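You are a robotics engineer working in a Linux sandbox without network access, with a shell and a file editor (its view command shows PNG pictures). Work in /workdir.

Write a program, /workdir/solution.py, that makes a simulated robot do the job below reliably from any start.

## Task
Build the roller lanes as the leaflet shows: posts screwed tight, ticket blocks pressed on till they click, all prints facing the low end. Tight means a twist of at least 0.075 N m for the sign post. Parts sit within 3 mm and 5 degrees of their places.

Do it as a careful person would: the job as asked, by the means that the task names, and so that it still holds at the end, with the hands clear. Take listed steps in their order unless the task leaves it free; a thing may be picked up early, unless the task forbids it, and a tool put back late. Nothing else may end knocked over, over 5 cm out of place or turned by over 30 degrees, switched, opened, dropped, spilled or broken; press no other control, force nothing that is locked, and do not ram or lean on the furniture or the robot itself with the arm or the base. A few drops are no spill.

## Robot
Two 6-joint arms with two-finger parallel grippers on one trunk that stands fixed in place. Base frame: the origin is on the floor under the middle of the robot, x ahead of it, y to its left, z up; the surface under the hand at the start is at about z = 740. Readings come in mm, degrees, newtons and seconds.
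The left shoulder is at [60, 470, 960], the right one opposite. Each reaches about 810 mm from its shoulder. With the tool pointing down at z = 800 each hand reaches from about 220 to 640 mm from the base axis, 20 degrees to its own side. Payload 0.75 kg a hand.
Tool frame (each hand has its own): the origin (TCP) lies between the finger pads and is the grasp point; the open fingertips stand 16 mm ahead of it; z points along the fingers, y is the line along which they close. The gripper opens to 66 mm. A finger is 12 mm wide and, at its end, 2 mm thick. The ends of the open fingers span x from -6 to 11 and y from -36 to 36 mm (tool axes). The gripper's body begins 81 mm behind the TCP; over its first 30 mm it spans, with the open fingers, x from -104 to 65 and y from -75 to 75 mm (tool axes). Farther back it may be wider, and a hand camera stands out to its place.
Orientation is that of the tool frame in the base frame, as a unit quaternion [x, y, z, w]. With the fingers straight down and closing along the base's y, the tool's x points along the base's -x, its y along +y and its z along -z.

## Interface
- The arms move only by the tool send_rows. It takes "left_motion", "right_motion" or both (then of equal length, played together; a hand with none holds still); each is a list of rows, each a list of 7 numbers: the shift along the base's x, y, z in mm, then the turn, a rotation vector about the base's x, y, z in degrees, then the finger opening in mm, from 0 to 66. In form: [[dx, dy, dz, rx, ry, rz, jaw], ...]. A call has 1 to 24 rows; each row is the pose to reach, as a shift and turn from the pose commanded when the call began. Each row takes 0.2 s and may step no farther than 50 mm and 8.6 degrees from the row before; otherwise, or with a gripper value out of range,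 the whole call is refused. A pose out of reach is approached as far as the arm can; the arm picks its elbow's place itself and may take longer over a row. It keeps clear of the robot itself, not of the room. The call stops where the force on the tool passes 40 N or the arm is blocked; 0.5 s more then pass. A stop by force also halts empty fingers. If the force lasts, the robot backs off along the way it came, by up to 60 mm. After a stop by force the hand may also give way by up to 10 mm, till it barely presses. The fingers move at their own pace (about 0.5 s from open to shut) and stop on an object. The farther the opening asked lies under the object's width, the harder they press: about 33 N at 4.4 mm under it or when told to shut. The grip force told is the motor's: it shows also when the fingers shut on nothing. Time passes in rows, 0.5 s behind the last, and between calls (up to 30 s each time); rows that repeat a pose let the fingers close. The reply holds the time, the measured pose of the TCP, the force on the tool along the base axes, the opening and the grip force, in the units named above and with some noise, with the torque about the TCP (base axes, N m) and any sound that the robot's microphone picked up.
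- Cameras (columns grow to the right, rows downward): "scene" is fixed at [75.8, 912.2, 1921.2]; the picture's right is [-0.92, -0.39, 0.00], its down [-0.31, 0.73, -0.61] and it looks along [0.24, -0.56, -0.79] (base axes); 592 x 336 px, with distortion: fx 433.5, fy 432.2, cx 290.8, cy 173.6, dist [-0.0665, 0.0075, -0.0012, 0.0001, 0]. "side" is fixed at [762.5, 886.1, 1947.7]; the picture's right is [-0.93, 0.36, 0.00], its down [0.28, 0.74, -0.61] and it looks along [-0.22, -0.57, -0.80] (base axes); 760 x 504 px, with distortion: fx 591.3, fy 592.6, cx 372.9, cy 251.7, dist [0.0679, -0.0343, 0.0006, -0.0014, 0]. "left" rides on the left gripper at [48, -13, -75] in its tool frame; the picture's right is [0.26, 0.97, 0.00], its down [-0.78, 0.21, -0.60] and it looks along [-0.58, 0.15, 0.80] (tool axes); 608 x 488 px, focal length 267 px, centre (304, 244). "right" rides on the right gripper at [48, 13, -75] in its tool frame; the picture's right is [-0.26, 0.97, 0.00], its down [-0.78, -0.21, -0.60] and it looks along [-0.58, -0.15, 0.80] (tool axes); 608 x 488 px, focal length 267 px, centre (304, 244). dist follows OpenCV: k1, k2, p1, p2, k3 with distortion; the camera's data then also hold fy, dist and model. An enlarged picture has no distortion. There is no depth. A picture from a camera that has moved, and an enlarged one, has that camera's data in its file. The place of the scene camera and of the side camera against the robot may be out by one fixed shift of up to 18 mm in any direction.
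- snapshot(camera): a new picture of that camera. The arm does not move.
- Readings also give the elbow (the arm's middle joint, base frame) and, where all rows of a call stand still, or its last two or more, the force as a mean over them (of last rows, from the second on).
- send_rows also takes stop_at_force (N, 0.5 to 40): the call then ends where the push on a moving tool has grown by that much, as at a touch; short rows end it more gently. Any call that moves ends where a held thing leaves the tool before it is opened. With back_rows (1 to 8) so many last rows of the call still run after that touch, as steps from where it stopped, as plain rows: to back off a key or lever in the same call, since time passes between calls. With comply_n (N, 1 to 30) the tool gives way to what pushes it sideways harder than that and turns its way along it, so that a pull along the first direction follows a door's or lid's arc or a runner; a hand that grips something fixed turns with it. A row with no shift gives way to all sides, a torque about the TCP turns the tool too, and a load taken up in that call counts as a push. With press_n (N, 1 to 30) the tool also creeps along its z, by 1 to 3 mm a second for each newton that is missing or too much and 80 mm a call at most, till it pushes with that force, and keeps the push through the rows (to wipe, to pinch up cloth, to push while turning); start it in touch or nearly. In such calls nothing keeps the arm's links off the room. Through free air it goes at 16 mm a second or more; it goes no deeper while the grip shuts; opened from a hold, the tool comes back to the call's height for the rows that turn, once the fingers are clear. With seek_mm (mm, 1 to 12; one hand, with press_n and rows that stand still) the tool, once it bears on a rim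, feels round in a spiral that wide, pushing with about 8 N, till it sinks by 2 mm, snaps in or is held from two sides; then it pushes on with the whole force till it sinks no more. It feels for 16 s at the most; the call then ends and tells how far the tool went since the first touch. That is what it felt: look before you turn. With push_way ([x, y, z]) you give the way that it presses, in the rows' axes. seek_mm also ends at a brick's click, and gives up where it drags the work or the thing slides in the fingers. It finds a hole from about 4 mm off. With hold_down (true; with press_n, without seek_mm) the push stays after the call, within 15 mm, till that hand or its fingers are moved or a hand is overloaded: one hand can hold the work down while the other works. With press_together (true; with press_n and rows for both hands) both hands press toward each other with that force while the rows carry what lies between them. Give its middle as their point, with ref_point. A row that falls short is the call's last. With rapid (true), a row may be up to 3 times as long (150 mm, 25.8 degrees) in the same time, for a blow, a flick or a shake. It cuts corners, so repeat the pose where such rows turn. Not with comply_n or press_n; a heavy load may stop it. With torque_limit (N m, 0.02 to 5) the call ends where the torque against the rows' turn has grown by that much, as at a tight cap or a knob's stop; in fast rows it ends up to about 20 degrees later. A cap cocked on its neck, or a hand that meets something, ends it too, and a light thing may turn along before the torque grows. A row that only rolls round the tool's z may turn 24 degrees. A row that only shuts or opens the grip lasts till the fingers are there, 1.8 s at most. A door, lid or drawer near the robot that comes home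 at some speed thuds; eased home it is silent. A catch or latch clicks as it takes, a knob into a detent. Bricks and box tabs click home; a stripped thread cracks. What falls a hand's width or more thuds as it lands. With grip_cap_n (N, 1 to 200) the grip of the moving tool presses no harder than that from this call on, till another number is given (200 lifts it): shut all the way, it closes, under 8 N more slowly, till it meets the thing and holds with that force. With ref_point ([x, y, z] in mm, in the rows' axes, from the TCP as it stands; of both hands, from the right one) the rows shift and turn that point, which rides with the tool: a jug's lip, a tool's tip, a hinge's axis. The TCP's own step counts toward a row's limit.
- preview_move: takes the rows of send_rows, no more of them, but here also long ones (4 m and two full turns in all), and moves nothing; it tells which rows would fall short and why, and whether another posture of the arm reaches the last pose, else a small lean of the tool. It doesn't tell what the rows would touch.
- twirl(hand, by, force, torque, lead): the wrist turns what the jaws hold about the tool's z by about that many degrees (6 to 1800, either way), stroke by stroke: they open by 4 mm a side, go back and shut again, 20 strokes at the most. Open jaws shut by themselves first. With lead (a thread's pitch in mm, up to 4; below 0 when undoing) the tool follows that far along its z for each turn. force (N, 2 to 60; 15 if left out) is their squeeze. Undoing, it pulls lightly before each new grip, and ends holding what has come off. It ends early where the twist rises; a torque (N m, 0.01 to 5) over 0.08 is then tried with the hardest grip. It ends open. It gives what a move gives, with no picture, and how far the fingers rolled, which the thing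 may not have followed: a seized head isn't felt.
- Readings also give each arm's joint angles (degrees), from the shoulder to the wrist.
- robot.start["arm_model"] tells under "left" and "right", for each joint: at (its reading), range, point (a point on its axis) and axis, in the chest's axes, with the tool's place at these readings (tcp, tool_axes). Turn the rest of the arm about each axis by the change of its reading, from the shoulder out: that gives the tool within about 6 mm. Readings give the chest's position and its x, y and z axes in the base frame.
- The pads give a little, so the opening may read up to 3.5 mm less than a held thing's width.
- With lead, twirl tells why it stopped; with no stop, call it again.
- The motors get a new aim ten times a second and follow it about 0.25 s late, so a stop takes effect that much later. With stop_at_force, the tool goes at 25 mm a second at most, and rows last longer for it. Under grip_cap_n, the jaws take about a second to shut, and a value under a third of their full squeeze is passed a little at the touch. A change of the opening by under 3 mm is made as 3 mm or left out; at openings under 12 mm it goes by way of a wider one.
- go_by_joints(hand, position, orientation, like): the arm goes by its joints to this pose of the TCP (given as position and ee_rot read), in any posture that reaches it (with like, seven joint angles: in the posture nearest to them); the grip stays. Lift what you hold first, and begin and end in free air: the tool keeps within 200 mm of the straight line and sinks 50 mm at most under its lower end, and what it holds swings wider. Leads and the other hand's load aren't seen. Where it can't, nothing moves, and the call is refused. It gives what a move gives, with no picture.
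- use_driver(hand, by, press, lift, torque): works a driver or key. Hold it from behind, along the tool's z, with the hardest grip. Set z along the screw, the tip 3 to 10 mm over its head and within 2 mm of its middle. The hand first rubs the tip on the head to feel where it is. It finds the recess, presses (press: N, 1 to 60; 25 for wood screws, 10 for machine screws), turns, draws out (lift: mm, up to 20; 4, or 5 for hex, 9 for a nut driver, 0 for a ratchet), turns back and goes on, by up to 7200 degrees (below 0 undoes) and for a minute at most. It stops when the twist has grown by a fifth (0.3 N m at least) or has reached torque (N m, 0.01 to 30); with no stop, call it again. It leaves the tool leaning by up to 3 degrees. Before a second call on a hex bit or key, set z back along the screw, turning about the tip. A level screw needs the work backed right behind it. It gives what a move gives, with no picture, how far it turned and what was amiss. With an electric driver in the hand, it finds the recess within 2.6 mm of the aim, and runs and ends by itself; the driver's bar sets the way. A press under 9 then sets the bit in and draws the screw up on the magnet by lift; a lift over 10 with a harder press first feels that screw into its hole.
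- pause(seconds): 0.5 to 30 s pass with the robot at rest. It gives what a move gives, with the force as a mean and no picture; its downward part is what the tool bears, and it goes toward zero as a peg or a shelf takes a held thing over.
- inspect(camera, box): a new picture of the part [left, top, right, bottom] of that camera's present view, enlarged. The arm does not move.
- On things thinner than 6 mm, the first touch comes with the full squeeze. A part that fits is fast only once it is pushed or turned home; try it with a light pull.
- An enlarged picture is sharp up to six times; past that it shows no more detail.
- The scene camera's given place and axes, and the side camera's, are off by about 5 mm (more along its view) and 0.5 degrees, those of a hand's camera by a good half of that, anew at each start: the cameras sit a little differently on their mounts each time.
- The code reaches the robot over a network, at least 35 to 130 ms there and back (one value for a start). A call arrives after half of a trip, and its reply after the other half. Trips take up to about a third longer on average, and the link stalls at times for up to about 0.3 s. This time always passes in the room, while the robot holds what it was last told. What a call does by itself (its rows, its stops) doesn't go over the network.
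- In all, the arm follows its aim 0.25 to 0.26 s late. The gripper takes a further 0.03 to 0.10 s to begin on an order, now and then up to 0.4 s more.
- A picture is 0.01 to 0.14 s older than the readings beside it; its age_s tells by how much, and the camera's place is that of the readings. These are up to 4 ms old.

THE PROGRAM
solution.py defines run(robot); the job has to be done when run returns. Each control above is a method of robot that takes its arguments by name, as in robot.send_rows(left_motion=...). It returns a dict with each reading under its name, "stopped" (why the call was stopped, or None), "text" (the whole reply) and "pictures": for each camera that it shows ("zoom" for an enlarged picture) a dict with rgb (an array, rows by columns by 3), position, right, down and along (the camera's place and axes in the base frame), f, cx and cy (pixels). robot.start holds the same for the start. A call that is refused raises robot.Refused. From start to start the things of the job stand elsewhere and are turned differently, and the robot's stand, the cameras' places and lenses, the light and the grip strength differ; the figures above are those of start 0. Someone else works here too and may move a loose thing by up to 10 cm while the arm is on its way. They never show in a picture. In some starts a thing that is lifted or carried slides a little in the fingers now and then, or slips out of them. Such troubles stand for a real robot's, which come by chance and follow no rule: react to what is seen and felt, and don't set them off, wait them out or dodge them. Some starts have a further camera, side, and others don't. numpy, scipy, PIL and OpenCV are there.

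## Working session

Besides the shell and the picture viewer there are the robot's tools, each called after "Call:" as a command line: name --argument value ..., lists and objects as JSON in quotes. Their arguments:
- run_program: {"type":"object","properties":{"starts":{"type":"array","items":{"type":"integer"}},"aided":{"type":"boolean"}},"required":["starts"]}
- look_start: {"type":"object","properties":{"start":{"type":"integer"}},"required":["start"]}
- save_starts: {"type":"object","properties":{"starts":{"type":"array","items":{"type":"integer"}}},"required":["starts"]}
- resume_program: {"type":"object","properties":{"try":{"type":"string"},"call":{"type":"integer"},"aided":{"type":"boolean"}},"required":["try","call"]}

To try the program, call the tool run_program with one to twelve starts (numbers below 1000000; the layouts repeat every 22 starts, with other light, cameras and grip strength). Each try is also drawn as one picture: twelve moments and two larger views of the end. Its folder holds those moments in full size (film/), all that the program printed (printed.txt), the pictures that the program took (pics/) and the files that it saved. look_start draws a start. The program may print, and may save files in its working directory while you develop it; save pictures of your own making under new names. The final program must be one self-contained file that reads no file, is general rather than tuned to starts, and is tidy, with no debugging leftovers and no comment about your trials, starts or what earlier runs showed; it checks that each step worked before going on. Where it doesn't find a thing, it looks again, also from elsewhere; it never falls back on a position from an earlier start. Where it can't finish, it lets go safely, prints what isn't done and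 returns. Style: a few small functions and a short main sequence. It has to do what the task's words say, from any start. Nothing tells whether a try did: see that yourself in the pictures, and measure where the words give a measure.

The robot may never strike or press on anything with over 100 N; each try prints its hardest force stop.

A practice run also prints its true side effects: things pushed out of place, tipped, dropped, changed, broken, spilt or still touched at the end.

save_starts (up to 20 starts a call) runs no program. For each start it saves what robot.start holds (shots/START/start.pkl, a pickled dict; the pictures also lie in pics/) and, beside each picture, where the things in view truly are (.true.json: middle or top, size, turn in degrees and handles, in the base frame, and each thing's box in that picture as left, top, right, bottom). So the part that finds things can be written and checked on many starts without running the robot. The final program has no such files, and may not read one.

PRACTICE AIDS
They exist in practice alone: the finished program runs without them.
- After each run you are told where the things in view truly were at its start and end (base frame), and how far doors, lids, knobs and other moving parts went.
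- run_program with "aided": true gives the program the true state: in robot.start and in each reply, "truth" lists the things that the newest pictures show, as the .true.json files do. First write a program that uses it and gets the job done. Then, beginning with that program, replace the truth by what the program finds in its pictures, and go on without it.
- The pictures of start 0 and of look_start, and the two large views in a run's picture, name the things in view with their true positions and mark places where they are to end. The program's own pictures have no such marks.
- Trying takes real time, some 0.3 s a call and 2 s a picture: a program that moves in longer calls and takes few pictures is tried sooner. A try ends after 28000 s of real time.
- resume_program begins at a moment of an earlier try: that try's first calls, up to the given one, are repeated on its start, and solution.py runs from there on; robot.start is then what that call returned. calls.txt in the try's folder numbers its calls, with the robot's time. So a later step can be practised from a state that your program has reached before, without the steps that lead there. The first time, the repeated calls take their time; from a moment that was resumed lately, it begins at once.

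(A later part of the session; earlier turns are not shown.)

View /workdir/tmp/m.jpg

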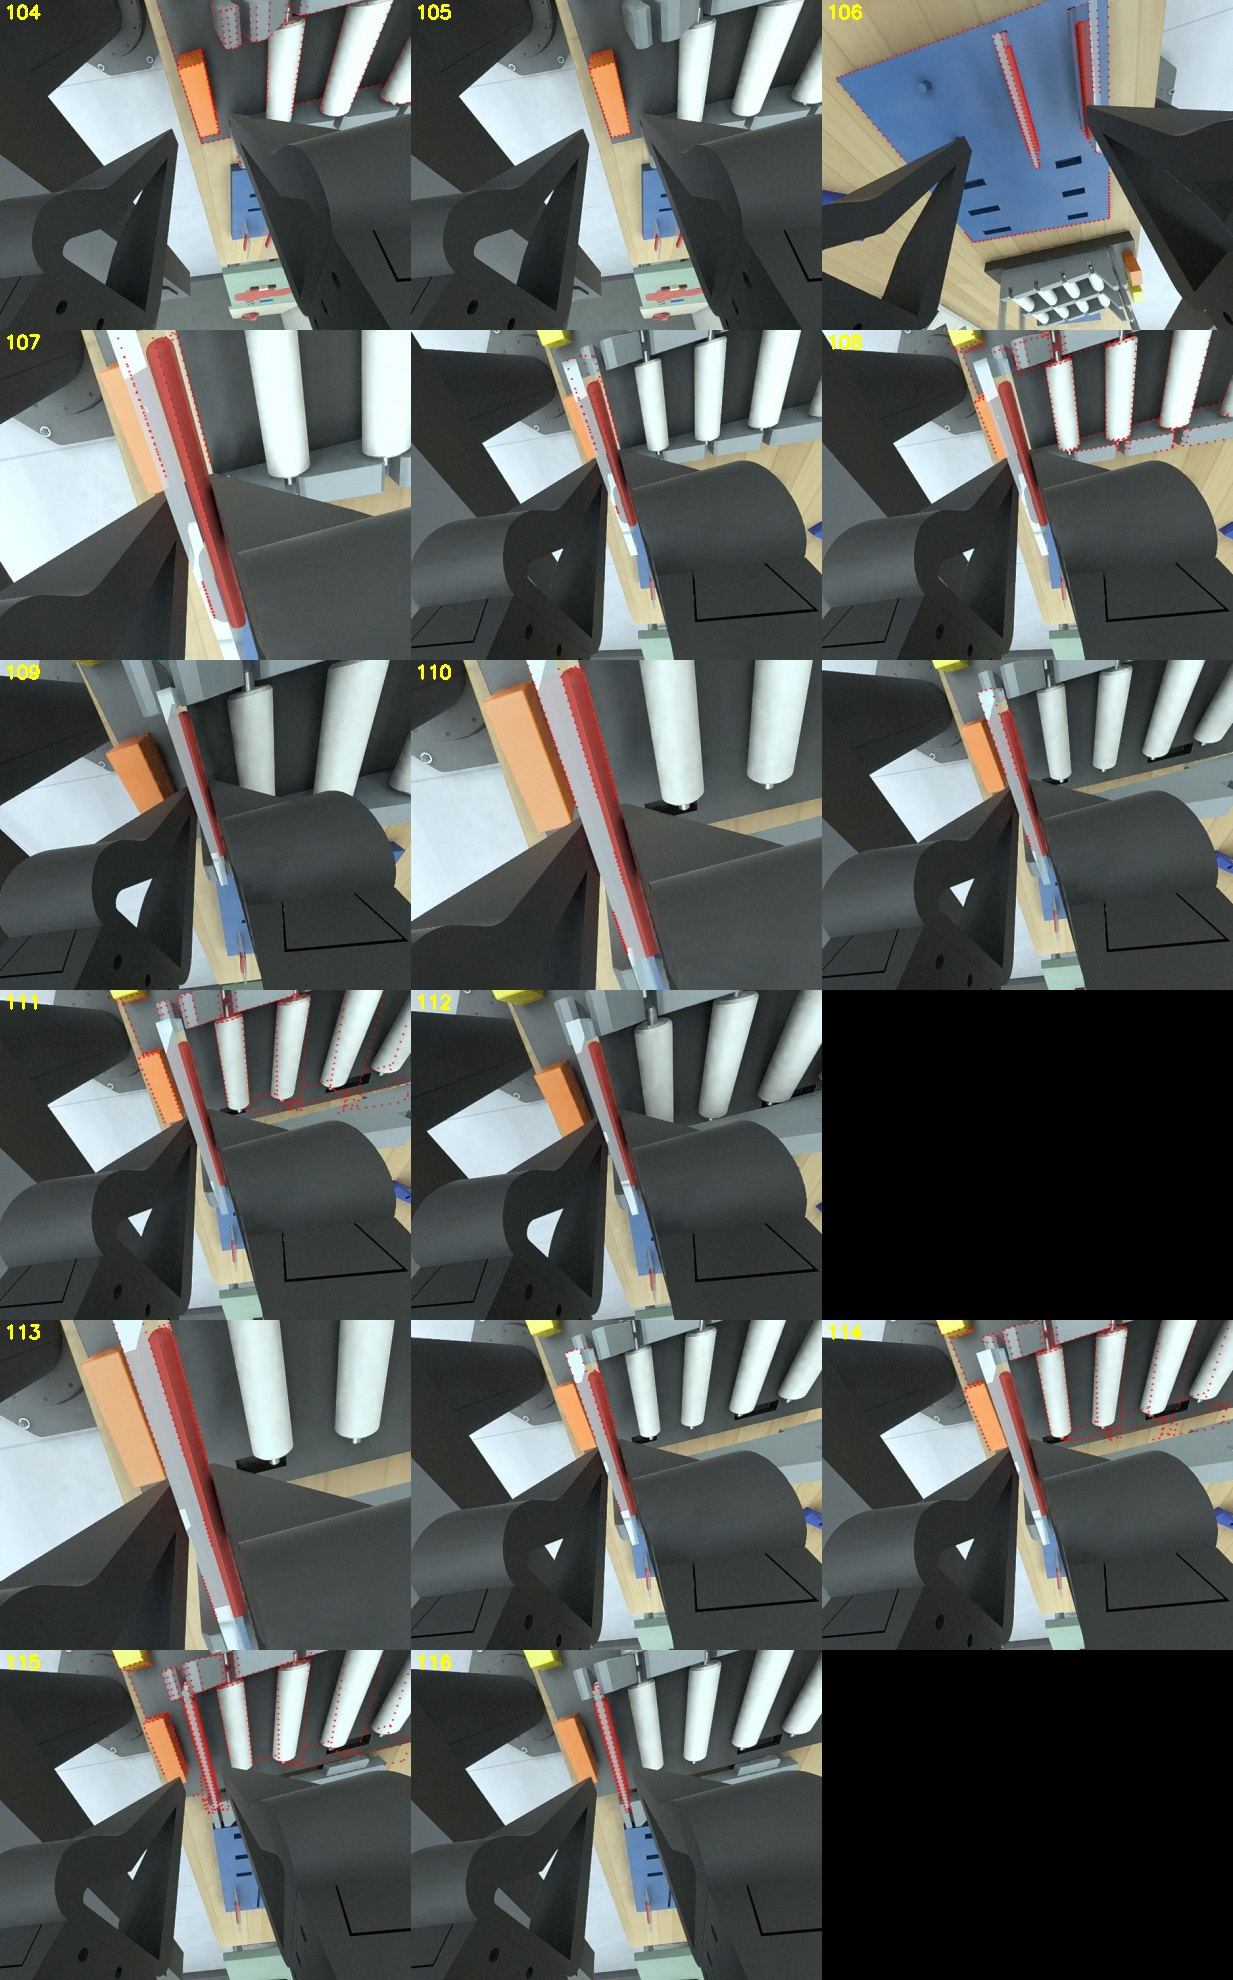

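```bash
cd /workdir; cat src/k_skills.py
```

```text
# ---------------------------------------------------------------- handling

BETWEEN = (152, 70, 456, 314)


def withdraw(arm):
    arm.line(backed(arm.tool, 20), pace=6)
    arm.line(raised(arm, arm.tool, 50))


def close_on(arm, tool, opening, width, name, askance=0):
    """Moves in along the fingers and shuts them on something of a known width."""
    arm.grip(opening)
    arm.line(backed(tool, 16), pace=15)
    arm.approach(backed(tool, 12), within=0.8, tries=4, way=tool[:3, 2])
    arm.advance(backed(tool, 12), tool, 5)
    say("  at grip", arm.miss(tool))
    if length(arm.miss(tool)) > 7:
        raise Trouble("something is in the way to the %s" % name)
    with suppress(Trouble):
        arm.grip(0)
    state(arm, "  shut")
    if not max(width - 4, 1.2) < arm.width < width + (2.5 + askance / 3) * (name != "roller"):
        raise Trouble("the fingers missed the %s" % name)


def pick(bench, thing, grip):
    """Looks at a part, takes it and lifts it. A grip from aslant goes down till a finger touches the table."""
    arm, kind, relief, holder = grip.arm, thing.kind, bench.relief(), thing.fixture
    hovers = (raised(arm, backed(askew(kind, thing.place, grip.k, grip.nudge), 55), up) for up in range(0, 200, 15))
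    bench.park(bench.other(arm))
    arm.grip(66)
    bench.go(arm, next(tool for tool in hovers if relief.admits(tool, 66, 8)))
    if holder:
        place = sight_fixture(bench, snap(arm), holder) @ thing.local
    else:
        place = thing.local = sight_part([snap(arm)], thing, bench.hiders(thing.middle, thing))
    tool = askew(kind, place, grip.k, grip.nudge)
    room = bench.relief(thing).room(carry(tool, fingers(grip.opening).cloud), 0)
    sink = np.clip(room + 1, 0, 3) if grip.nudge[1] and room < 6 else 0
    bench.forget(thing)
    close_on(arm, shifted(tool, -sink * UP), grip.opening, kind.widths[grip.k], kind.name, length(grip.nudge))
    bench.things.append(thing)
    thing.fixture, thing.grip, thing.stray = arm, kind.grips[grip.k], False
    thing.local = inverse(thing.grip) if grip.nudge.any() else inverse(arm.tool) @ place
    arm.line(raised(arm, arm.tool, min(kind.entry + 12, 24) if holder else 12), pace=4)
    state(arm, "  lifted")
    arm.line(raised(arm, arm.tool, 40))
    if grip.nudge.any():
        sight_held(bench, [snap(arm)], thing)


def hand_over(bench, thing, offer, k, taker):
    giver, kind = thing.fixture, thing.kind
    bench.park(taker)
    bench.go(giver, offer)
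    sight_held(bench, [snap(giver)], thing)
    taker.grip(66)
    bench.go(taker, backed(thing.place @ kind.grips[k], 55))
    place = sight_part([snap(taker)], thing, [(hand(round(giver.width)), giver.tool)], (4, 4, 4, 1.5, 1.5, 1.5))
    close_on(taker, place @ kind.grips[k], kind.opening(k), kind.widths[k], kind.name)
    thing.local, thing.fixture, thing.grip = inverse(taker.tool) @ place, taker, kind.grips[k]
    giver.grip(min(giver.width + 16, 66))
    giver.line(backed(giver.tool, 60), pace=10)
    state(taker, "  has it")
    bench.park(giver)


def best_place(arm, thing, places, relief):
    """Of some places for a held part, the one that suits the hand best, and its cost."""
    tools = places @ inverse(thing.local)
    costs, opening = strain(arm, tools, thing.kind.entry + 15), min(round(arm.width) + 6, 66)
    for margin, least, toll in ((2, 0.5, 0), (0, -1.5, 2)):
        for n, in cheapest(costs, DEAR + 2):
            if relief.admits(tools[n], opening, least, margin):
                return places[n], costs[n] + toll
    return None, np.inf


def lower(arm, tool, point, height, push=0, play=np.inf):
    """Comes in line over a pose and goes down in stages till the hand is held up; gives the height that is left."""
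    arm.line(shifted(tool, (height + 9) * UP))
    arm.approach(shifted(tool, height * UP), point)
    say("  over", arm.miss(shifted(tool, height * UP), point), turn_of(tool @ inverse(arm.tool)))
    if length(arm.miss(tool, point)[:2]) > play:
        return height
    stages = np.linspace(height, -3, int(height / 7) + 2)
    for above, below in zip(stages, stages[1:]):
        arm.advance(shifted(tool, above * UP), shifted(tool, below * UP), 3)
        say("    stage %.1f" % below, arm.miss(shifted(tool, below * UP), point), arm.force)
        if -arm.miss(tool, point)[2] > below + (4 if arm.force[2] > 5 else 9):
            break
    if push:
        arm.press(-push * UP, point)
    state(arm, "  lowered %s" % arm.miss(tool, point))
    return -arm.miss(tool, point)[2]


def press_till_click(arm, tool, point, most):
    """Presses down harder and harder till there is a click, as long as the hand keeps near its pose."""
    with suppress(Trouble):
        for force in range(9, most + 1, 3):
            if not arm.snapped and length(arm.miss(tool, point)) < 4.5:
                arm.press(-force * UP, point)
                state(arm, "  press %d %s" % (force, arm.miss(tool, point)))


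def stands_beside(arm, post, place):
    """Whether a held post has come down beside its stud."""
    fit = fit_held([snap(arm, BETWEEN), snap(arm)], post.shape.at(post.local), arm.tool)
    say("  foot %.2f" % fit.share, (fit.place @ post.local - place)[:3, 3])
    return fit.share > DOUBTFUL and length((fit.place @ post.local - place)[:2, 3]) > 7.5


def insert(bench, thing, seat, aside):
    """Carries a held part over its seat on the deck, lowers it and lets go; gives whether it went in."""
    arm, kind, deck, relief = thing.fixture, thing.kind, bench.one("deck"), bench.relief()
    bench.go(arm, raised(arm, deck.place @ seat @ inverse(thing.local), kind.entry + 25))
    views = [snap(arm, BETWEEN), snap(arm)]
    sight_held(bench, views, thing)
    place = sight_fixture(bench, views[1], deck) @ pose((*aside, 0)) @ seat
    if best_place(arm, thing, place[None], relief)[0] is None:
        return False
    tool, arm.snapped = place @ inverse(thing.local), False
    down = -7 < lower(arm, tool, thing.local[:3, 3], kind.entry + 6, kind.push, 3.3) < kind.home or arm.snapped
    if not down or kind.shape is POST and stands_beside(arm, thing, place):
        show([snap(arm)], [])
        arm.relax()
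        arm.line(shifted(tool, (kind.entry + 12) * UP), pace=5)
        return False
    if kind.shape is BLOCK:
        press_till_click(arm, tool, thing.local[:3, 3], 18)
    thing.local, thing.fixture = seat, deck
    let_go(arm, relief)
    thing.fast = arm.snapped
    check_seat(bench, arm, thing)
    return True


def check_seat(bench, arm, thing):
    view = snap(arm)
    seat = sight_fixture(bench, view, thing.fixture) @ thing.local
    hiders = [(bench.whole(thing.fixture, thing), seat @ inverse(thing.local))]
    fit = Fit([view], thing.shape, seat, (1, 1, 4, 2, 2, 2), (8, 5, 3, 2, 2), hiders)
    say("  seat", thing.kind.name, "%.2f" % fit.share, fit.count, step_of(inverse(seat) @ fit.place))
    show([view], [(thing.shape, fit.place)], hiders)
    off = abs(step_of(inverse(seat) @ fit.place))
    if fit.share > 0.7 and off[5] > 4 and not thing.fast:
        take_off(bench, thing, fit.place)
    if (fit.share < 0.45 or (off > (2.5, 2.5, 8.5, 4.5, 4.5, 4.5)).any()) and not thing.fast:
        bench.forget(thing)
        raise Trouble("the %s doesn't sit well" % thing.kind.name)


def take_off(bench, thing, place):
    """Takes a part off the deck that has gone on badly, for a fresh start."""
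    thing.local, thing.fixture, thing.stray = place, None, True
    move_aside(bench, thing)
    raise Trouble("the %s went on badly" % thing.kind.name)


def let_go(arm, relief):
    openings = [min(round(arm.width) + play, 66) for play in (14, 11, 8)]
    arm.relax()
    arm.grip(next((opening for opening in openings if relief.admits(arm.tool, opening, -1)), openings[-1]))
    withdraw(arm)


def free_spots(bench, thing, arm, avoid=0):
    """Flat poses on the table, near an arm, that leave a part well away from all else."""
    near_deck = grown(heights(bench.all("deck")), 50) > TABLE
    taken = (heights(bench.lying(thing), bench.ground) > TABLE) | (bench.table == 0) | (avoid > 0) | near_deck
    room = CELL * cv2.distanceTransform(np.uint8(~taken), cv2.DIST_L2, 5)
    spots = GRID[::10, ::10][room[::10, ::10] > length(thing.shape.cloud - thing.kind.middle).max() + 20]
    costs = abs(length((spots - arm.shoulder)[:, :2]) - 400) + length((spots - thing.middle)[:, :2]) / 4
    places = [flat(*spot[:2], TABLE, yaw) for spot in spots[np.argsort(costs)[:12]] for yaw in range(0, 360, 45)]
    return np.reshape(places, (-1, 4, 4))


def lay_down(bench, thing, place):
    arm, relief = thing.fixture, bench.relief()
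    bench.go(arm, raised(arm, place @ inverse(thing.local), 35))
    with suppress(Trouble):
        sight_held(bench, [snap(arm)], thing)
    lower(arm, place @ inverse(thing.local), thing.local[:3, 3], 8)
    thing.local, thing.fixture = shifted(place, (thing.place - place)[:3, 3] * [1, 1, 0]), None
    let_go(arm, relief)


def get_rid_of(bench, thing):
    """Lays a held part on the table in any way that the grip allows, or lets go of it as low as the hand gets."""
    ways = (np.array(thing.kind.rests)[:, None] @ thing.kind.same).reshape(-1, 1, 4, 4)
    places = (free_spots(bench, thing, thing.fixture) @ ways).reshape(-1, 4, 4)
    for height in (0, 3, 6, 12, 24, 36, 48):
        place, _ = best_place(thing.fixture, thing, pose(height * UP) @ places, bench.relief())
        if place is not None:
            return lay_down(bench, thing, place)
    raise Trouble("no room to lay the %s down" % thing.kind.name)


def shove(bench, thing):
    """Pushes a part that can't be taken toward the open, with the shut finger tips; gives whether there was a way."""
    relief, around = bench.relief(), bench.relief(thing)
    inland = 1 - grown(1 - bench.table, 40)
    ways = ((arm, tool, tip, push) for start, push in shoves(thing, around.tops[0])
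            if under(inland, thing.middle + push) for arm, tool, tip in pokes(bench.arms, start, push))
    for arm, tool, tip, push in ways:
        if relief.admits(tool, 0) and all(around.admits(shifted(tool, share * push), 0) for share in (0.3, 0.6, 1)):
            say("shove", arm.side, carry(tool, tip), push)
            bench.park(bench.other(arm))
            arm.grip(0)
            bench.go(arm, raised(arm, tool, 45))
            bench.forget(thing)
            if lower(arm, shifted(tool, 3 * UP), tip, 18) < 3:
                arm.advance(tool, shifted(tool, push), 4)
                state(arm, "  shoved %s" % arm.miss(shifted(tool, push)))
            arm.relax()
            withdraw(arm)
            return True
    return False


def in_the_way(bench, thing):
    """The loose part that lies most in the way of the nearer hand."""
    front = thing.middle + 60 * unit((bench.nearer(thing).shoulder - thing.middle) * [1, 1, 0])
    gaps = {other: length(carry(other.place, other.shape.cloud) - front).min() for other in bench.loose()}
    return min((other for other in gaps if other is not thing and gaps[other] < 150), key=gaps.get, default=None)


def move_aside(bench, thing, ways=None, avoid=0, others=2):
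    """Takes a part and lays it down elsewhere, if need be after some others; gives whether that could be done.

    It comes to lie in one of some ways, or else as it lies now.
    """
    rest = inverse(flat(*thing.middle[:2], carry(thing.place, thing.shape.cloud)[:, 2].min())) @ thing.place
    spots = np.vstack([free_spots(bench, thing, arm, avoid) for arm in bench.arms])
    places = np.vstack([spots @ way for way in ways or (thing.kind.rests if thing.stray else [rest])])
    sets = [Sets(arm, thing.kind, places, bench.relief(thing)) for arm in bench.arms]
    _, grip = choose(bench, [thing], sets)
    if grip:
        pick(bench, thing, grip)
        lay_down(bench, thing, ready(bench, thing, sets))
        return True
    other = others and in_the_way(bench, thing)
    return other and move_aside(bench, other, None, avoid, 0) and move_aside(bench, thing, ways, avoid, others - 1)


def choose(bench, things, sets):
    """The part that is easiest to bring to a place and its first grip, if there is one."""
    ways, best = [sets], (2 * DEAR, things[0], None)
    for _ in range(2):
        ways.append([Relay(arm, onward) for arm, onward in zip(bench.arms, ways[-1][::-1])])
    for nudged, hops, enough in ((0, 0, 1.2), (0, 1, 3.5), (1, 0, 4), (1, 1, 6), (0, 2, 9), (1, 2, 12)):
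        for thing, onward in itertools.product(things, ways[hops]):
            if best[0] > enough:
                cost, grip = plan(Takes(onward.arm, thing, bench.relief(thing), nudged), onward, best[0])
                best = (cost, thing, grip) if grip else best
    if best[2]: say("plan", best[1].kind.name, best[1].middle, "%.1f" % best[0], best[2].arm.side, best[2].nudge, step_of(best[1].kind.grips[best[2].k]))
    return best[1:]


def ready(bench, thing, sets):
    """Passes a held part between the hands till one can set it down well; gives the place for that."""
    for passes in range(4):
        arm = thing.fixture
        place, cost = best_place(arm, thing, sets[0].places, sets[0].relief)
        own, other = sets[::arm.sign]
        ways = (meeting(arm, thing.local, arm.width, onward) for onward in (other, Relay(other.arm, own)))
        way = next((way for way in ways if way[0] + 2 < cost), None) if cost > 3.5 and passes < 3 else None
        if not way:
            break
        say("hand over", cost, way[0], step_of(way[1]), step_of(thing.kind.grips[way[2]]))
        hand_over(bench, thing, *way[1:], other.arm)
    if place is None:
        get_rid_of(bench, thing)
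        raise Trouble("the %s can't be set down in this grip" % thing.kind.name)
    say("insert", arm.side, "%.1f" % cost)
    return place


def install(bench, kind, seat):
    """Brings a part of a kind into a seat on the deck, by way of the other hand if need be."""
    deck = bench.one("deck")
    base = inverse(deck.place)
    things = [thing for thing in bench.all(kind.name) if thing.fixture is not deck]
    if not things:
        raise Trouble("no %s is to be found" % kind.name)
    strays = [thing for thing in things if thing.stray]
    sets = [Sets(arm, kind, deck.place @ seat @ kind.same, bench.relief(*strays)) for arm in bench.arms]
    thing = next((thing for thing in things if thing.fixture in bench.arms), None)
    if not thing:
        for unread in (thing for thing in things if not thing.examined):
            examine(bench, unread)
        thing, grip = choose(bench, strays or things, sets)
        if not grip and strays and len(things) > 1 and not bench.by_deck(thing):
            bench.forget(thing)
            return install(bench, kind, seat)
        if not grip:
            moved = move_aside(bench, thing, kind.rests[:1]) or shove(bench, thing)
            raise Trouble("the %s lay badly" % kind.name if moved else "the %s is out of reach" % kind.name)
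        pick(bench, thing, grip)
    for aside in ((0, 0), (0, 0), (1.5, 0), (-1.5, 0), (0, 2), (0, -2), (3, 0), (-3, 0)):
        if insert(bench, thing, base @ ready(bench, thing, sets), aside):
            return
    raise Trouble("the %s doesn't go in" % kind.name)
```

```bash
cd /workdir; cat src/j_bench.py
```

```text
# ---------------------------------------------------------------- knowing the table

SEATS = {"holder": {"rail": [flat(x, 0, 0) for x in (0, 50, 100)], "post": [flat(x, 40, 0) for x in (160, 215)],
                    "stop": [flat(185, y, -12) for y in (-35, -85)]},
         "deck": {"post": [flat(x, STUD_LINE, 0) for x in LANES], "rail": [flat(x, 0, 0) for x in RAIL_LINES],
                  "roller": [flat(x, *axle) for axle in AXLES for x in LANES],
                  "yellow block": [flat(LANES[0], PIN_LINE, 0)], "orange block": [flat(LANES[1], PIN_LINE, 0)],
                  "stop": [flat(x, STOP_LINE, 6) for x in LANES], "header": [flat(0, STUD_LINE, 100)]}}
COUNTS = {"deck": 1, "mat": 1, "holder": 1, "yellow block": 1, "orange block": 1, "header": 1, "roller": 8,
          "rail": 3, "post": 2, "stop": 2}
SURVEY = [(270, 430, 0), (420, 430, 0), (500, 420, 22), (480, 150, 22), (410, 160, 0), (270, 150, 0)]
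HEADINGS = (0, 0, 20, -20, 10)


class Bench:
    """The two arms and all that is known of the table."""

    def __init__(self, robot):
        self.robot, self.arms = robot, [Arm(robot, "left"), Arm(robot, "right")]
        self.things, self.lost, self.ground, self.table, self.troubles = [], {}, TABLE, None, 0

    def other(self, arm):
        return self.arms[arm is self.arms[0]]

    def nearer(self, thing):
        return min(self.arms, key=lambda arm: length(arm.shoulder - thing.middle))

    def all(self, name):
        return [thing for thing in self.things if thing.kind.name == name]

    def one(self, name):
        for thing in self.all(name):
            return thing
        raise Trouble("the %s is not to be seen" % name)

    def seats(self, fixture):
        """A fixture's seats in the leaflet's order, the far ones of a step first: kind, seat and what is in it."""
        for name, seats in SEATS[fixture.kind.name].items():
            parts = [thing for thing in self.all(name) if thing.fixture is fixture]
            for seat in sorted(seats, key=lambda seat: -(fixture.place @ seat)[0, 3]):
                there = (part for part in parts if abs(part.local - seat)[:3, 3].max() < 1)
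                yield KINDS[name], seat, next(there, None)

    def by_deck(self, thing):
        return DECK.distance(carry(inverse(self.one("deck").place), [thing.middle]))[0] < 40

    def forget(self, thing):
        self.things.remove(thing)
        self.lost[thing.kind.name] = thing.middle

    def held(self, arm):
        return next((thing for thing in self.things if thing.fixture is arm), None)

    def lying(self, *without):
        return [thing for thing in self.things if thing not in without and thing.fixture not in (*self.arms, *without)]

    def loose(self):
        return [thing for thing in self.things if thing.kind.entry and not thing.fixture]

    def relief(self, *without):
        return Relief(self.lying(*without), self.ground)

    def hiders(self, near, *without):
        return [(thing.shape, thing.place) for thing in self.lying(*without) if length(thing.middle - near) < 200]

    def whole(self, fixture, *without):
        """A fixture's shape with all that sits in it."""
        return sum((thing.shape.at(thing.local) for thing in self.things
                    if thing.fixture is fixture and thing not in without), fixture.shape)

    def bulk(self, arm):
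        """Points on a hand and on what it holds, in the tool frame."""
        loads = [carry(thing.local, thing.shape.cloud[::2]) for thing in self.things if thing.fixture is arm]
        return np.vstack([fingers(round(arm.width)).cloud[::3], PALM_POINTS, *loads])

    def go(self, arm, goal):
        other = self.other(arm)
        aloft = [(thing.shape, thing.place) for thing in self.things if thing.fixture is other]
        aloft.append((hand(round(other.width)), other.tool))
        travel(arm, goal, Relief(self.lying(), self.ground, aloft), self.bulk(arm))

    def park(self, arm):
        if length(arm.miss(arm.home)) > 30:
            self.go(arm, arm.home)


def snap(arm, part=None):
    reply = arm.robot.inspect(camera=arm.side, box=list(part)) if part else arm.robot.snapshot(camera=arm.side)
    return View(arm, reply["pictures"]["zoom" if part else arm.side])


def level(where, z):
    return flat(*where[:2, 3], z, yaw_of(where))


def viewpoint(arm, target, heading, lean, toward, distance):
    """A tool pose whose camera sees a target over the finger tips."""
    tool = pointing((0, 0, 0), heading, lean, toward)
    return shifted(tool, target - tool[:3, :3] @ (arm.lens[:3, 3] + distance * unit([-0.32, 0.08 * arm.sign, 1])))


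def tour(bench, poses):
    """Pictures from some poses for each arm, while the other one keeps away."""
    views = []
    for arm in bench.arms:
        bench.park(bench.other(arm))
        for tool in poses(arm):
            bench.go(arm, tool)
            views.append(snap(arm).behind(bench.held(arm)))
    return views


def overview(bench):
    """Pictures of the whole table, from other headings when a trouble persists."""
    heading = HEADINGS[bench.troubles]
    return tour(bench, lambda arm: [raised(arm, pointing((x, arm.sign * y, 1090), heading, lean), 0)
                                    for x, y, lean in SURVEY])


def table_in(views):
    """The cells that show wood, and those of the whole table top."""
    wood = mosaic(views, ["wood"], TABLE) > 0.5
    return wood, filled(np.argwhere(patches(wood, 14, 16000))[:, ::-1])


def round_about(arm, deck):
    """Ten unlike poses from which an arm's camera sees the deck."""
    draws = np.random.default_rng(2).uniform((-50, -50, -200, 0, -110, 230), (50, 50, 70, 35, 20, 400), (1500, 6))
    tools = (viewpoint(arm, deck[:3, 3] + (x, y, 0), arm.sign * heading, lean, arm.sign * toward, distance)
             for x, y, heading, lean, toward, distance in draws)
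    tools = (tool for tool in tools if tool[2, 3] > 930 and tool[0, 3] < 600 and arm.spare(tool) > 8)
    return sorted(itertools.islice(tools, 10), key=lambda tool: arm.joints(tool)[5])


def learn_arms(bench, views):
    """Calibrates both arms on the deck, which some first views show."""
    outline = carry(KINDS["deck"].rests[0], DECK.cloud)
    deck = level(best_cover(mosaic(views, KINDS["deck"].colours, DECK_TOP) * table_in(views)[1], outline)[1], DECK_TOP)
    views, free = tour(bench, lambda arm: round_about(arm, deck)), (20, 20, 20, 5, 5, 5)
    for steps in (flat_lattice(48, 29, 8, 5), flat_lattice(12, 9, 2, 3)):
        fits = [best_fit([view], DECK, deck, [steps], free, reaches=(16, 10, 6, 4, 3, 2, 2)) for view in views]
        turned = [Fit([view], DECK, fit.place @ flat(0, 0, 0, 180), free, (4, 3, 2)) for view, fit in zip(views, fits)]
        say("  flip", sum(fit.count for fit in fits), sum(fit.count for fit in turned), np.array([fit.share for fit in fits]))
        if sum(fit.count for fit in turned) > sum(fit.count for fit in fits):
            fits, deck = turned, deck @ flat(0, 0, 0, 180)
        sights = [sight_of(view, fit) for view, fit in zip(views, fits) if fit.share > 0.6]
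        if min(sum(view.arm is arm for view, _, _ in sights) for arm in bench.arms) < 3:
            raise Trouble("the deck is not to be seen")
        deck = calibrate(bench.arms, sights, deck)


def take_stock(bench, views):
    """Finds the fixtures, the loose parts and, as rising ground, whatever else stands on the table.

    It gives the finds that are in doubt.
    """
    wood, bench.table = table_in(views)
    free, ground, doubtful = bench.table, heights([]), []
    bench.things = [thing for thing in bench.things if thing.fixture or thing.kind.name in ("deck", "holder")]
    for name, count in COUNTS.items():
        kind, known = KINDS[name], bench.all(name)
        if name == "yellow block":
            strange = patches(free * ~wood * (grown(ground, 10) == TABLE), 60, 20000)
            bench.ground = TABLE + 2 * CELL * cv2.distanceTransform(strange, cv2.DIST_L2, 3)
            free = bench.table * (1 - grown(strange, 6))
        if name in ("deck", "holder"):
            find_fixture(bench, views, kind, free * (ground == TABLE))
        elif count > len(known):
            taken = heights([thing for thing in bench.lying() if thing.kind.name != "mat"]) > TABLE
            hiders = [(thing.shape, thing.place) for thing in bench.lying()]
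            for score, place in locate(views, kind, kind.shape, count - len(known), free * ~taken, ground, hiders):
                thing = Thing(kind, place)
                unsure = score < SURE or (name in bench.lost and bench.by_deck(thing))
                (doubtful if unsure and kind.entry else bench.things).append(thing)
        if name in ("deck", "mat", "holder"):
            ground = heights(bench.all(name), ground)
    return doubtful


def find_fixture(bench, views, kind, free):
    if not bench.all(kind.name):
        bench.things.append(Thing(kind, np.eye(4)))
        if kind.name == "holder":
            bench.things += [Thing(part, seat, bench.things[-1]) for part, seat, _ in bench.seats(bench.things[-1])]
    fixture = bench.one(kind.name)
    places = locate(views, kind, bench.whole(fixture), 1, free, heights([]), ())
    if not places:
        raise Trouble("the %s is not to be seen" % kind.name)
    fixture.local = level(places[0][1], DECK_TOP if kind.name == "deck" else HOLDER_TOP)


def find_stray(bench, views, kind, doubtful, near):
    """Looks for a missing part among doubtful finds, in the empty seats and on top of the things near by."""
    things, free = bench.lying(), bench.table * (grown(bench.ground, 30) == TABLE) * near
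    hiders = [(thing.shape, thing.place) for thing in things]
    homes = [Thing(kind, seat, fixture) for fixture in map(bench.one, SEATS)
             for part, seat, there in bench.seats(fixture) if part is kind and not there]
    homes += [thing for thing in doubtful if thing.kind is kind and thing not in things]
    found = [make_out(views, kind, [thing.place], hiders) for thing in homes]
    for _ in range(2):
        if guesses := hunt(views, kind, things, free):
            found.append(make_out(views, kind, guesses, hiders))
            things.append(Thing(kind, found[-1][1]))
    score, place = max(found, key=lambda find: find[0], default=(0, np.eye(4)))
    say("  stray", kind.name, "%.2f" % score, carry(place, kind.middle), np.array([score for score, _ in found]))
    show(sorted(views, key=lambda view: len(view.samples(kind.shape, place, hiders)[0]))[-2:], [(kind.shape, place)], hiders)
    if score > LIKELY - 0.04 * max(bench.troubles - 1, 0):
        seated = (home for home in homes if kind.sits(place, home.place))
        bench.things.append(next(seated, Thing(kind, place, stray=True)))


def find_missing(bench, views, doubtful):
    """Looks for missing parts from all sides: first round where they were last seen, then everywhere."""
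    for name, count in COUNTS.items():
        if KINDS[name].entry and count > len(bench.all(name)):
            lost = bench.lost.get(name) if bench.troubles < 3 else None
            spot = flat(*(bench.one("deck").middle if lost is None else lost)[:2], DECK_TOP)
            more = tour(bench, lambda arm: [raised(arm, tool, 70) for tool in round_about(arm, spot)[::2]])
            near = lost is None or length((GRID - lost)[..., :2]) < 220
            for _ in range(count - len(bench.all(name))):
                find_stray(bench, views + more, KINDS[name], doubtful, near)


def wider_view(bench, view, shape, place):
    """A picture from a pose near by that shows more of a shape; the hand comes back after it."""
    arm, here, trial = view.arm, view.tool, copy(view)

    def worth(tool):
        trial.read = arm.joints(tool) - arm.offsets
        shown = min(len(trial.samples(shape, place)[0]), 450)
        return shown - length((tool - here)[:3, 3]) / 2 - 4 * length(turn_of(tool @ inverse(here)))

    tools = [shifted(here, step[:3] + 80 * UP) @ pose(by=step[3] * Y)
             for step in lattice((80, 80, 25, 20), (3, 3, 2, 3))]
    relief, bulk = bench.relief(), bench.bulk(arm)
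    tools = [tool for tool in tools if arm.spare(tool) > 3 and relief.room(carry(tool, bulk)) > 25]
    bench.go(arm, max(tools, key=worth, default=here))
    view = snap(arm).behind(bench.held(arm))
    bench.go(arm, here)
    return view


def sight_fixture(bench, view, fixture):
    """A fixture's pose as a hand's camera shows it, which cancels the arm's own error there."""
    shape, views = bench.whole(fixture), [view.behind(bench.held(view.arm))]
    if len(views[0].samples(shape, fixture.place)[0]) < 220:
        views.insert(0, wider_view(bench, views[0], shape, fixture.place))
    lattices = flat_lattice(9, 9, 2, 3), flat_lattice(21, 17, 7, 9)
    fit = best_fit(views, shape, fixture.place, lattices, (2, 2, 2, 0.6, 0.6, 0.8))
    say("  fixture", fixture.kind.name, len(views), "%.2f" % fit.share, fit.count, step_of(inverse(fixture.place) @ fit.place))
    show(views, [(shape, fit.place)])
    if fit.share < 0.4:
        raise Trouble("the %s is not where it was" % fixture.kind.name)
    if len(views) > 1:
        fit = Fit(views[1:], shape, fit.place, (1, 1, 1, 0.05, 0.05, 0.05))
    fixture.local = level(fit.place, fixture.local[2, 3])
    return fit.place


def sight_part(views, thing, hiders, spread=(4, 4, 2.5, 1.5, 1.5, 4)):
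    """The pose of a loose part, or of one in the other hand."""
    guess = flat(*thing.middle, yaw_of(thing.place))
    shape = thing.shape.at(inverse(guess) @ thing.place)
    fit = best_fit(views, shape, guess, [flat_lattice(10, 11, 8, 5)], spread, hiders, (8, 5, 3, 2, 2))
    say("  part", thing.kind.name, "%.2f" % fit.share, fit.count, step_of(inverse(guess) @ fit.place))
    show(views, [(shape, fit.place)], hiders)
    if fit.share < 0.5:
        raise Trouble("the %s is not where it was" % thing.kind.name)
    return fit.place @ inverse(guess) @ thing.place


def side_view(bench, thing):
    """A picture of a held part from the other hand, and the pose of the hand that showed it; both hands come back."""
    arm, other, here = thing.fixture, bench.other(thing.fixture), thing.fixture.tool
    bench.park(other)
    other.grip(66)
    bench.go(arm, pointing((370, 30 * arm.sign, 1000), 0))
    bench.go(other, viewpoint(other, thing.middle, 80 * arm.sign, 50, 80 * arm.sign, 260))
    view, there = snap(other), arm.tool
    bench.park(other)
    bench.go(arm, here)
    return view, there


def fit_held(views, shape, tool, hiders=()):
    """The fingers centre a part, but it can slide along the pads and swing."""
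    spread = 3, 0.6, 3, 0.8, 4, 0.8
    fit = best_fit(views, shape, tool, [lattice((10, 0, 8, 0, 14, 0), (17, 1, 9, 1, 23, 1))], spread, hiders)
    return challenge(views, shape, fit, lattice((18, 0, 16, 0, 42, 0), (25, 1, 23, 1, 43, 1)), spread, hiders)


def sight_held(bench, views, thing):
    """Finds where a part really sits in the fingers; in doubt the other hand has a look as well."""
    if views[0].width < 1.2:
        raise Trouble("the %s has slipped out" % thing.kind.name)
    thing.local = stepped(np.eye(4), step_of(thing.local @ thing.grip) * [1, 0, 1, 0, 1, 0]) @ inverse(thing.grip)
    shape, tool = thing.shape.at(thing.local), views[0].tool
    fit = side = fit_held(views, shape, tool)
    say("  held", thing.kind.name, "%.2f" % fit.share, fit.count, step_of(inverse(tool) @ fit.place))
    show(views, [(shape, fit.place)])
    if fit.share < DOUBTFUL:
        view, there = side_view(bench, thing)
        side = fit_held([view], shape, there, [(hand(round(views[0].width)), there)])
        say("  side", thing.kind.name, "%.2f" % side.share, side.count, step_of(inverse(there) @ side.place))
        show([view], [(shape, side.place)], [(hand(round(views[0].width)), there)])
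        if side.share > 0.6:
            steps = lattice((4, 0, 4, 0, 0, 0), (9, 1, 9, 1, 1, 1))
            fit = best_fit(views, shape, tool @ inverse(there) @ side.place, [steps], (2, 0.6, 2, 0.8, 1, 0.8))
            say("  both", thing.kind.name, "%.2f" % fit.share, fit.count, step_of(inverse(tool) @ fit.place))
    if max(fit.share, side.share - 0.2) < 0.4:
        raise Trouble("the %s can't be made out in the hand" % thing.kind.name)
    thing.local = inverse(tool) @ fit.place @ thing.local


def examine(bench, thing):
    """Reads from close by which way round a printed part lies."""
    kind, relief, looks = thing.kind, bench.relief(), []
    pairs, scores = list(zip(kind.marks[::2], kind.marks[1::2])), 0
    for arm, heading, lean, toward in itertools.product(bench.arms, range(0, 360, 30), (0, 20, 40), range(0, 360, 45)):
        tool = viewpoint(arm, thing.middle, heading, lean, toward, 230)
        square = min(max(facing(tool @ arm.lens, thing.place, mark) for mark in pair) for pair in pairs)
        if square > 0.35 and arm.spare(tool) > 6 and relief.admits(tool, 66, 25):
            looks.append((min(square, 0.65) - strain(arm, tool) / 20, arm, tool))
    for _, arm, tool in sorted(looks, key=lambda look: -look[0])[:40:min(len(looks) // 4 + 1, 10)]:
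        bench.park(bench.other(arm))
        arm.grip(66)
        bench.go(arm, tool)
        pixel = carry(inverse(arm.lens) @ inverse(arm.tool), thing.middle)[:2] * 267 / 220 + (304, 244)
        half = 30 + 1.2 * length(kind.shape.cloud - kind.middle).max()
        view = snap(arm, np.clip([pixel - half, pixel + half], 0, (608, 488)).astype(int).ravel().tolist())
        place = sight_part([view], thing, bench.hiders(thing.middle, thing))
        pivot = np.mean([mark[0] for mark in kind.marks[:2]], 0)
        twins = [place @ about(pivot, by) for by in (0 * Z, 180 * Z, 180 * X, 180 * Y)[:2 * len(pairs)]]
        scores += np.array([marks_agree(view, kind, twin) for twin in twins])
        say("  marks", np.array(scores))
        if max(scores) > max(len(pairs) - 0.5, sorted(scores)[-2] + 1):
            thing.local, thing.examined = twins[np.argmax(scores)], True
            return
    raise Trouble("the print of the %s can't be made out" % kind.name)
```

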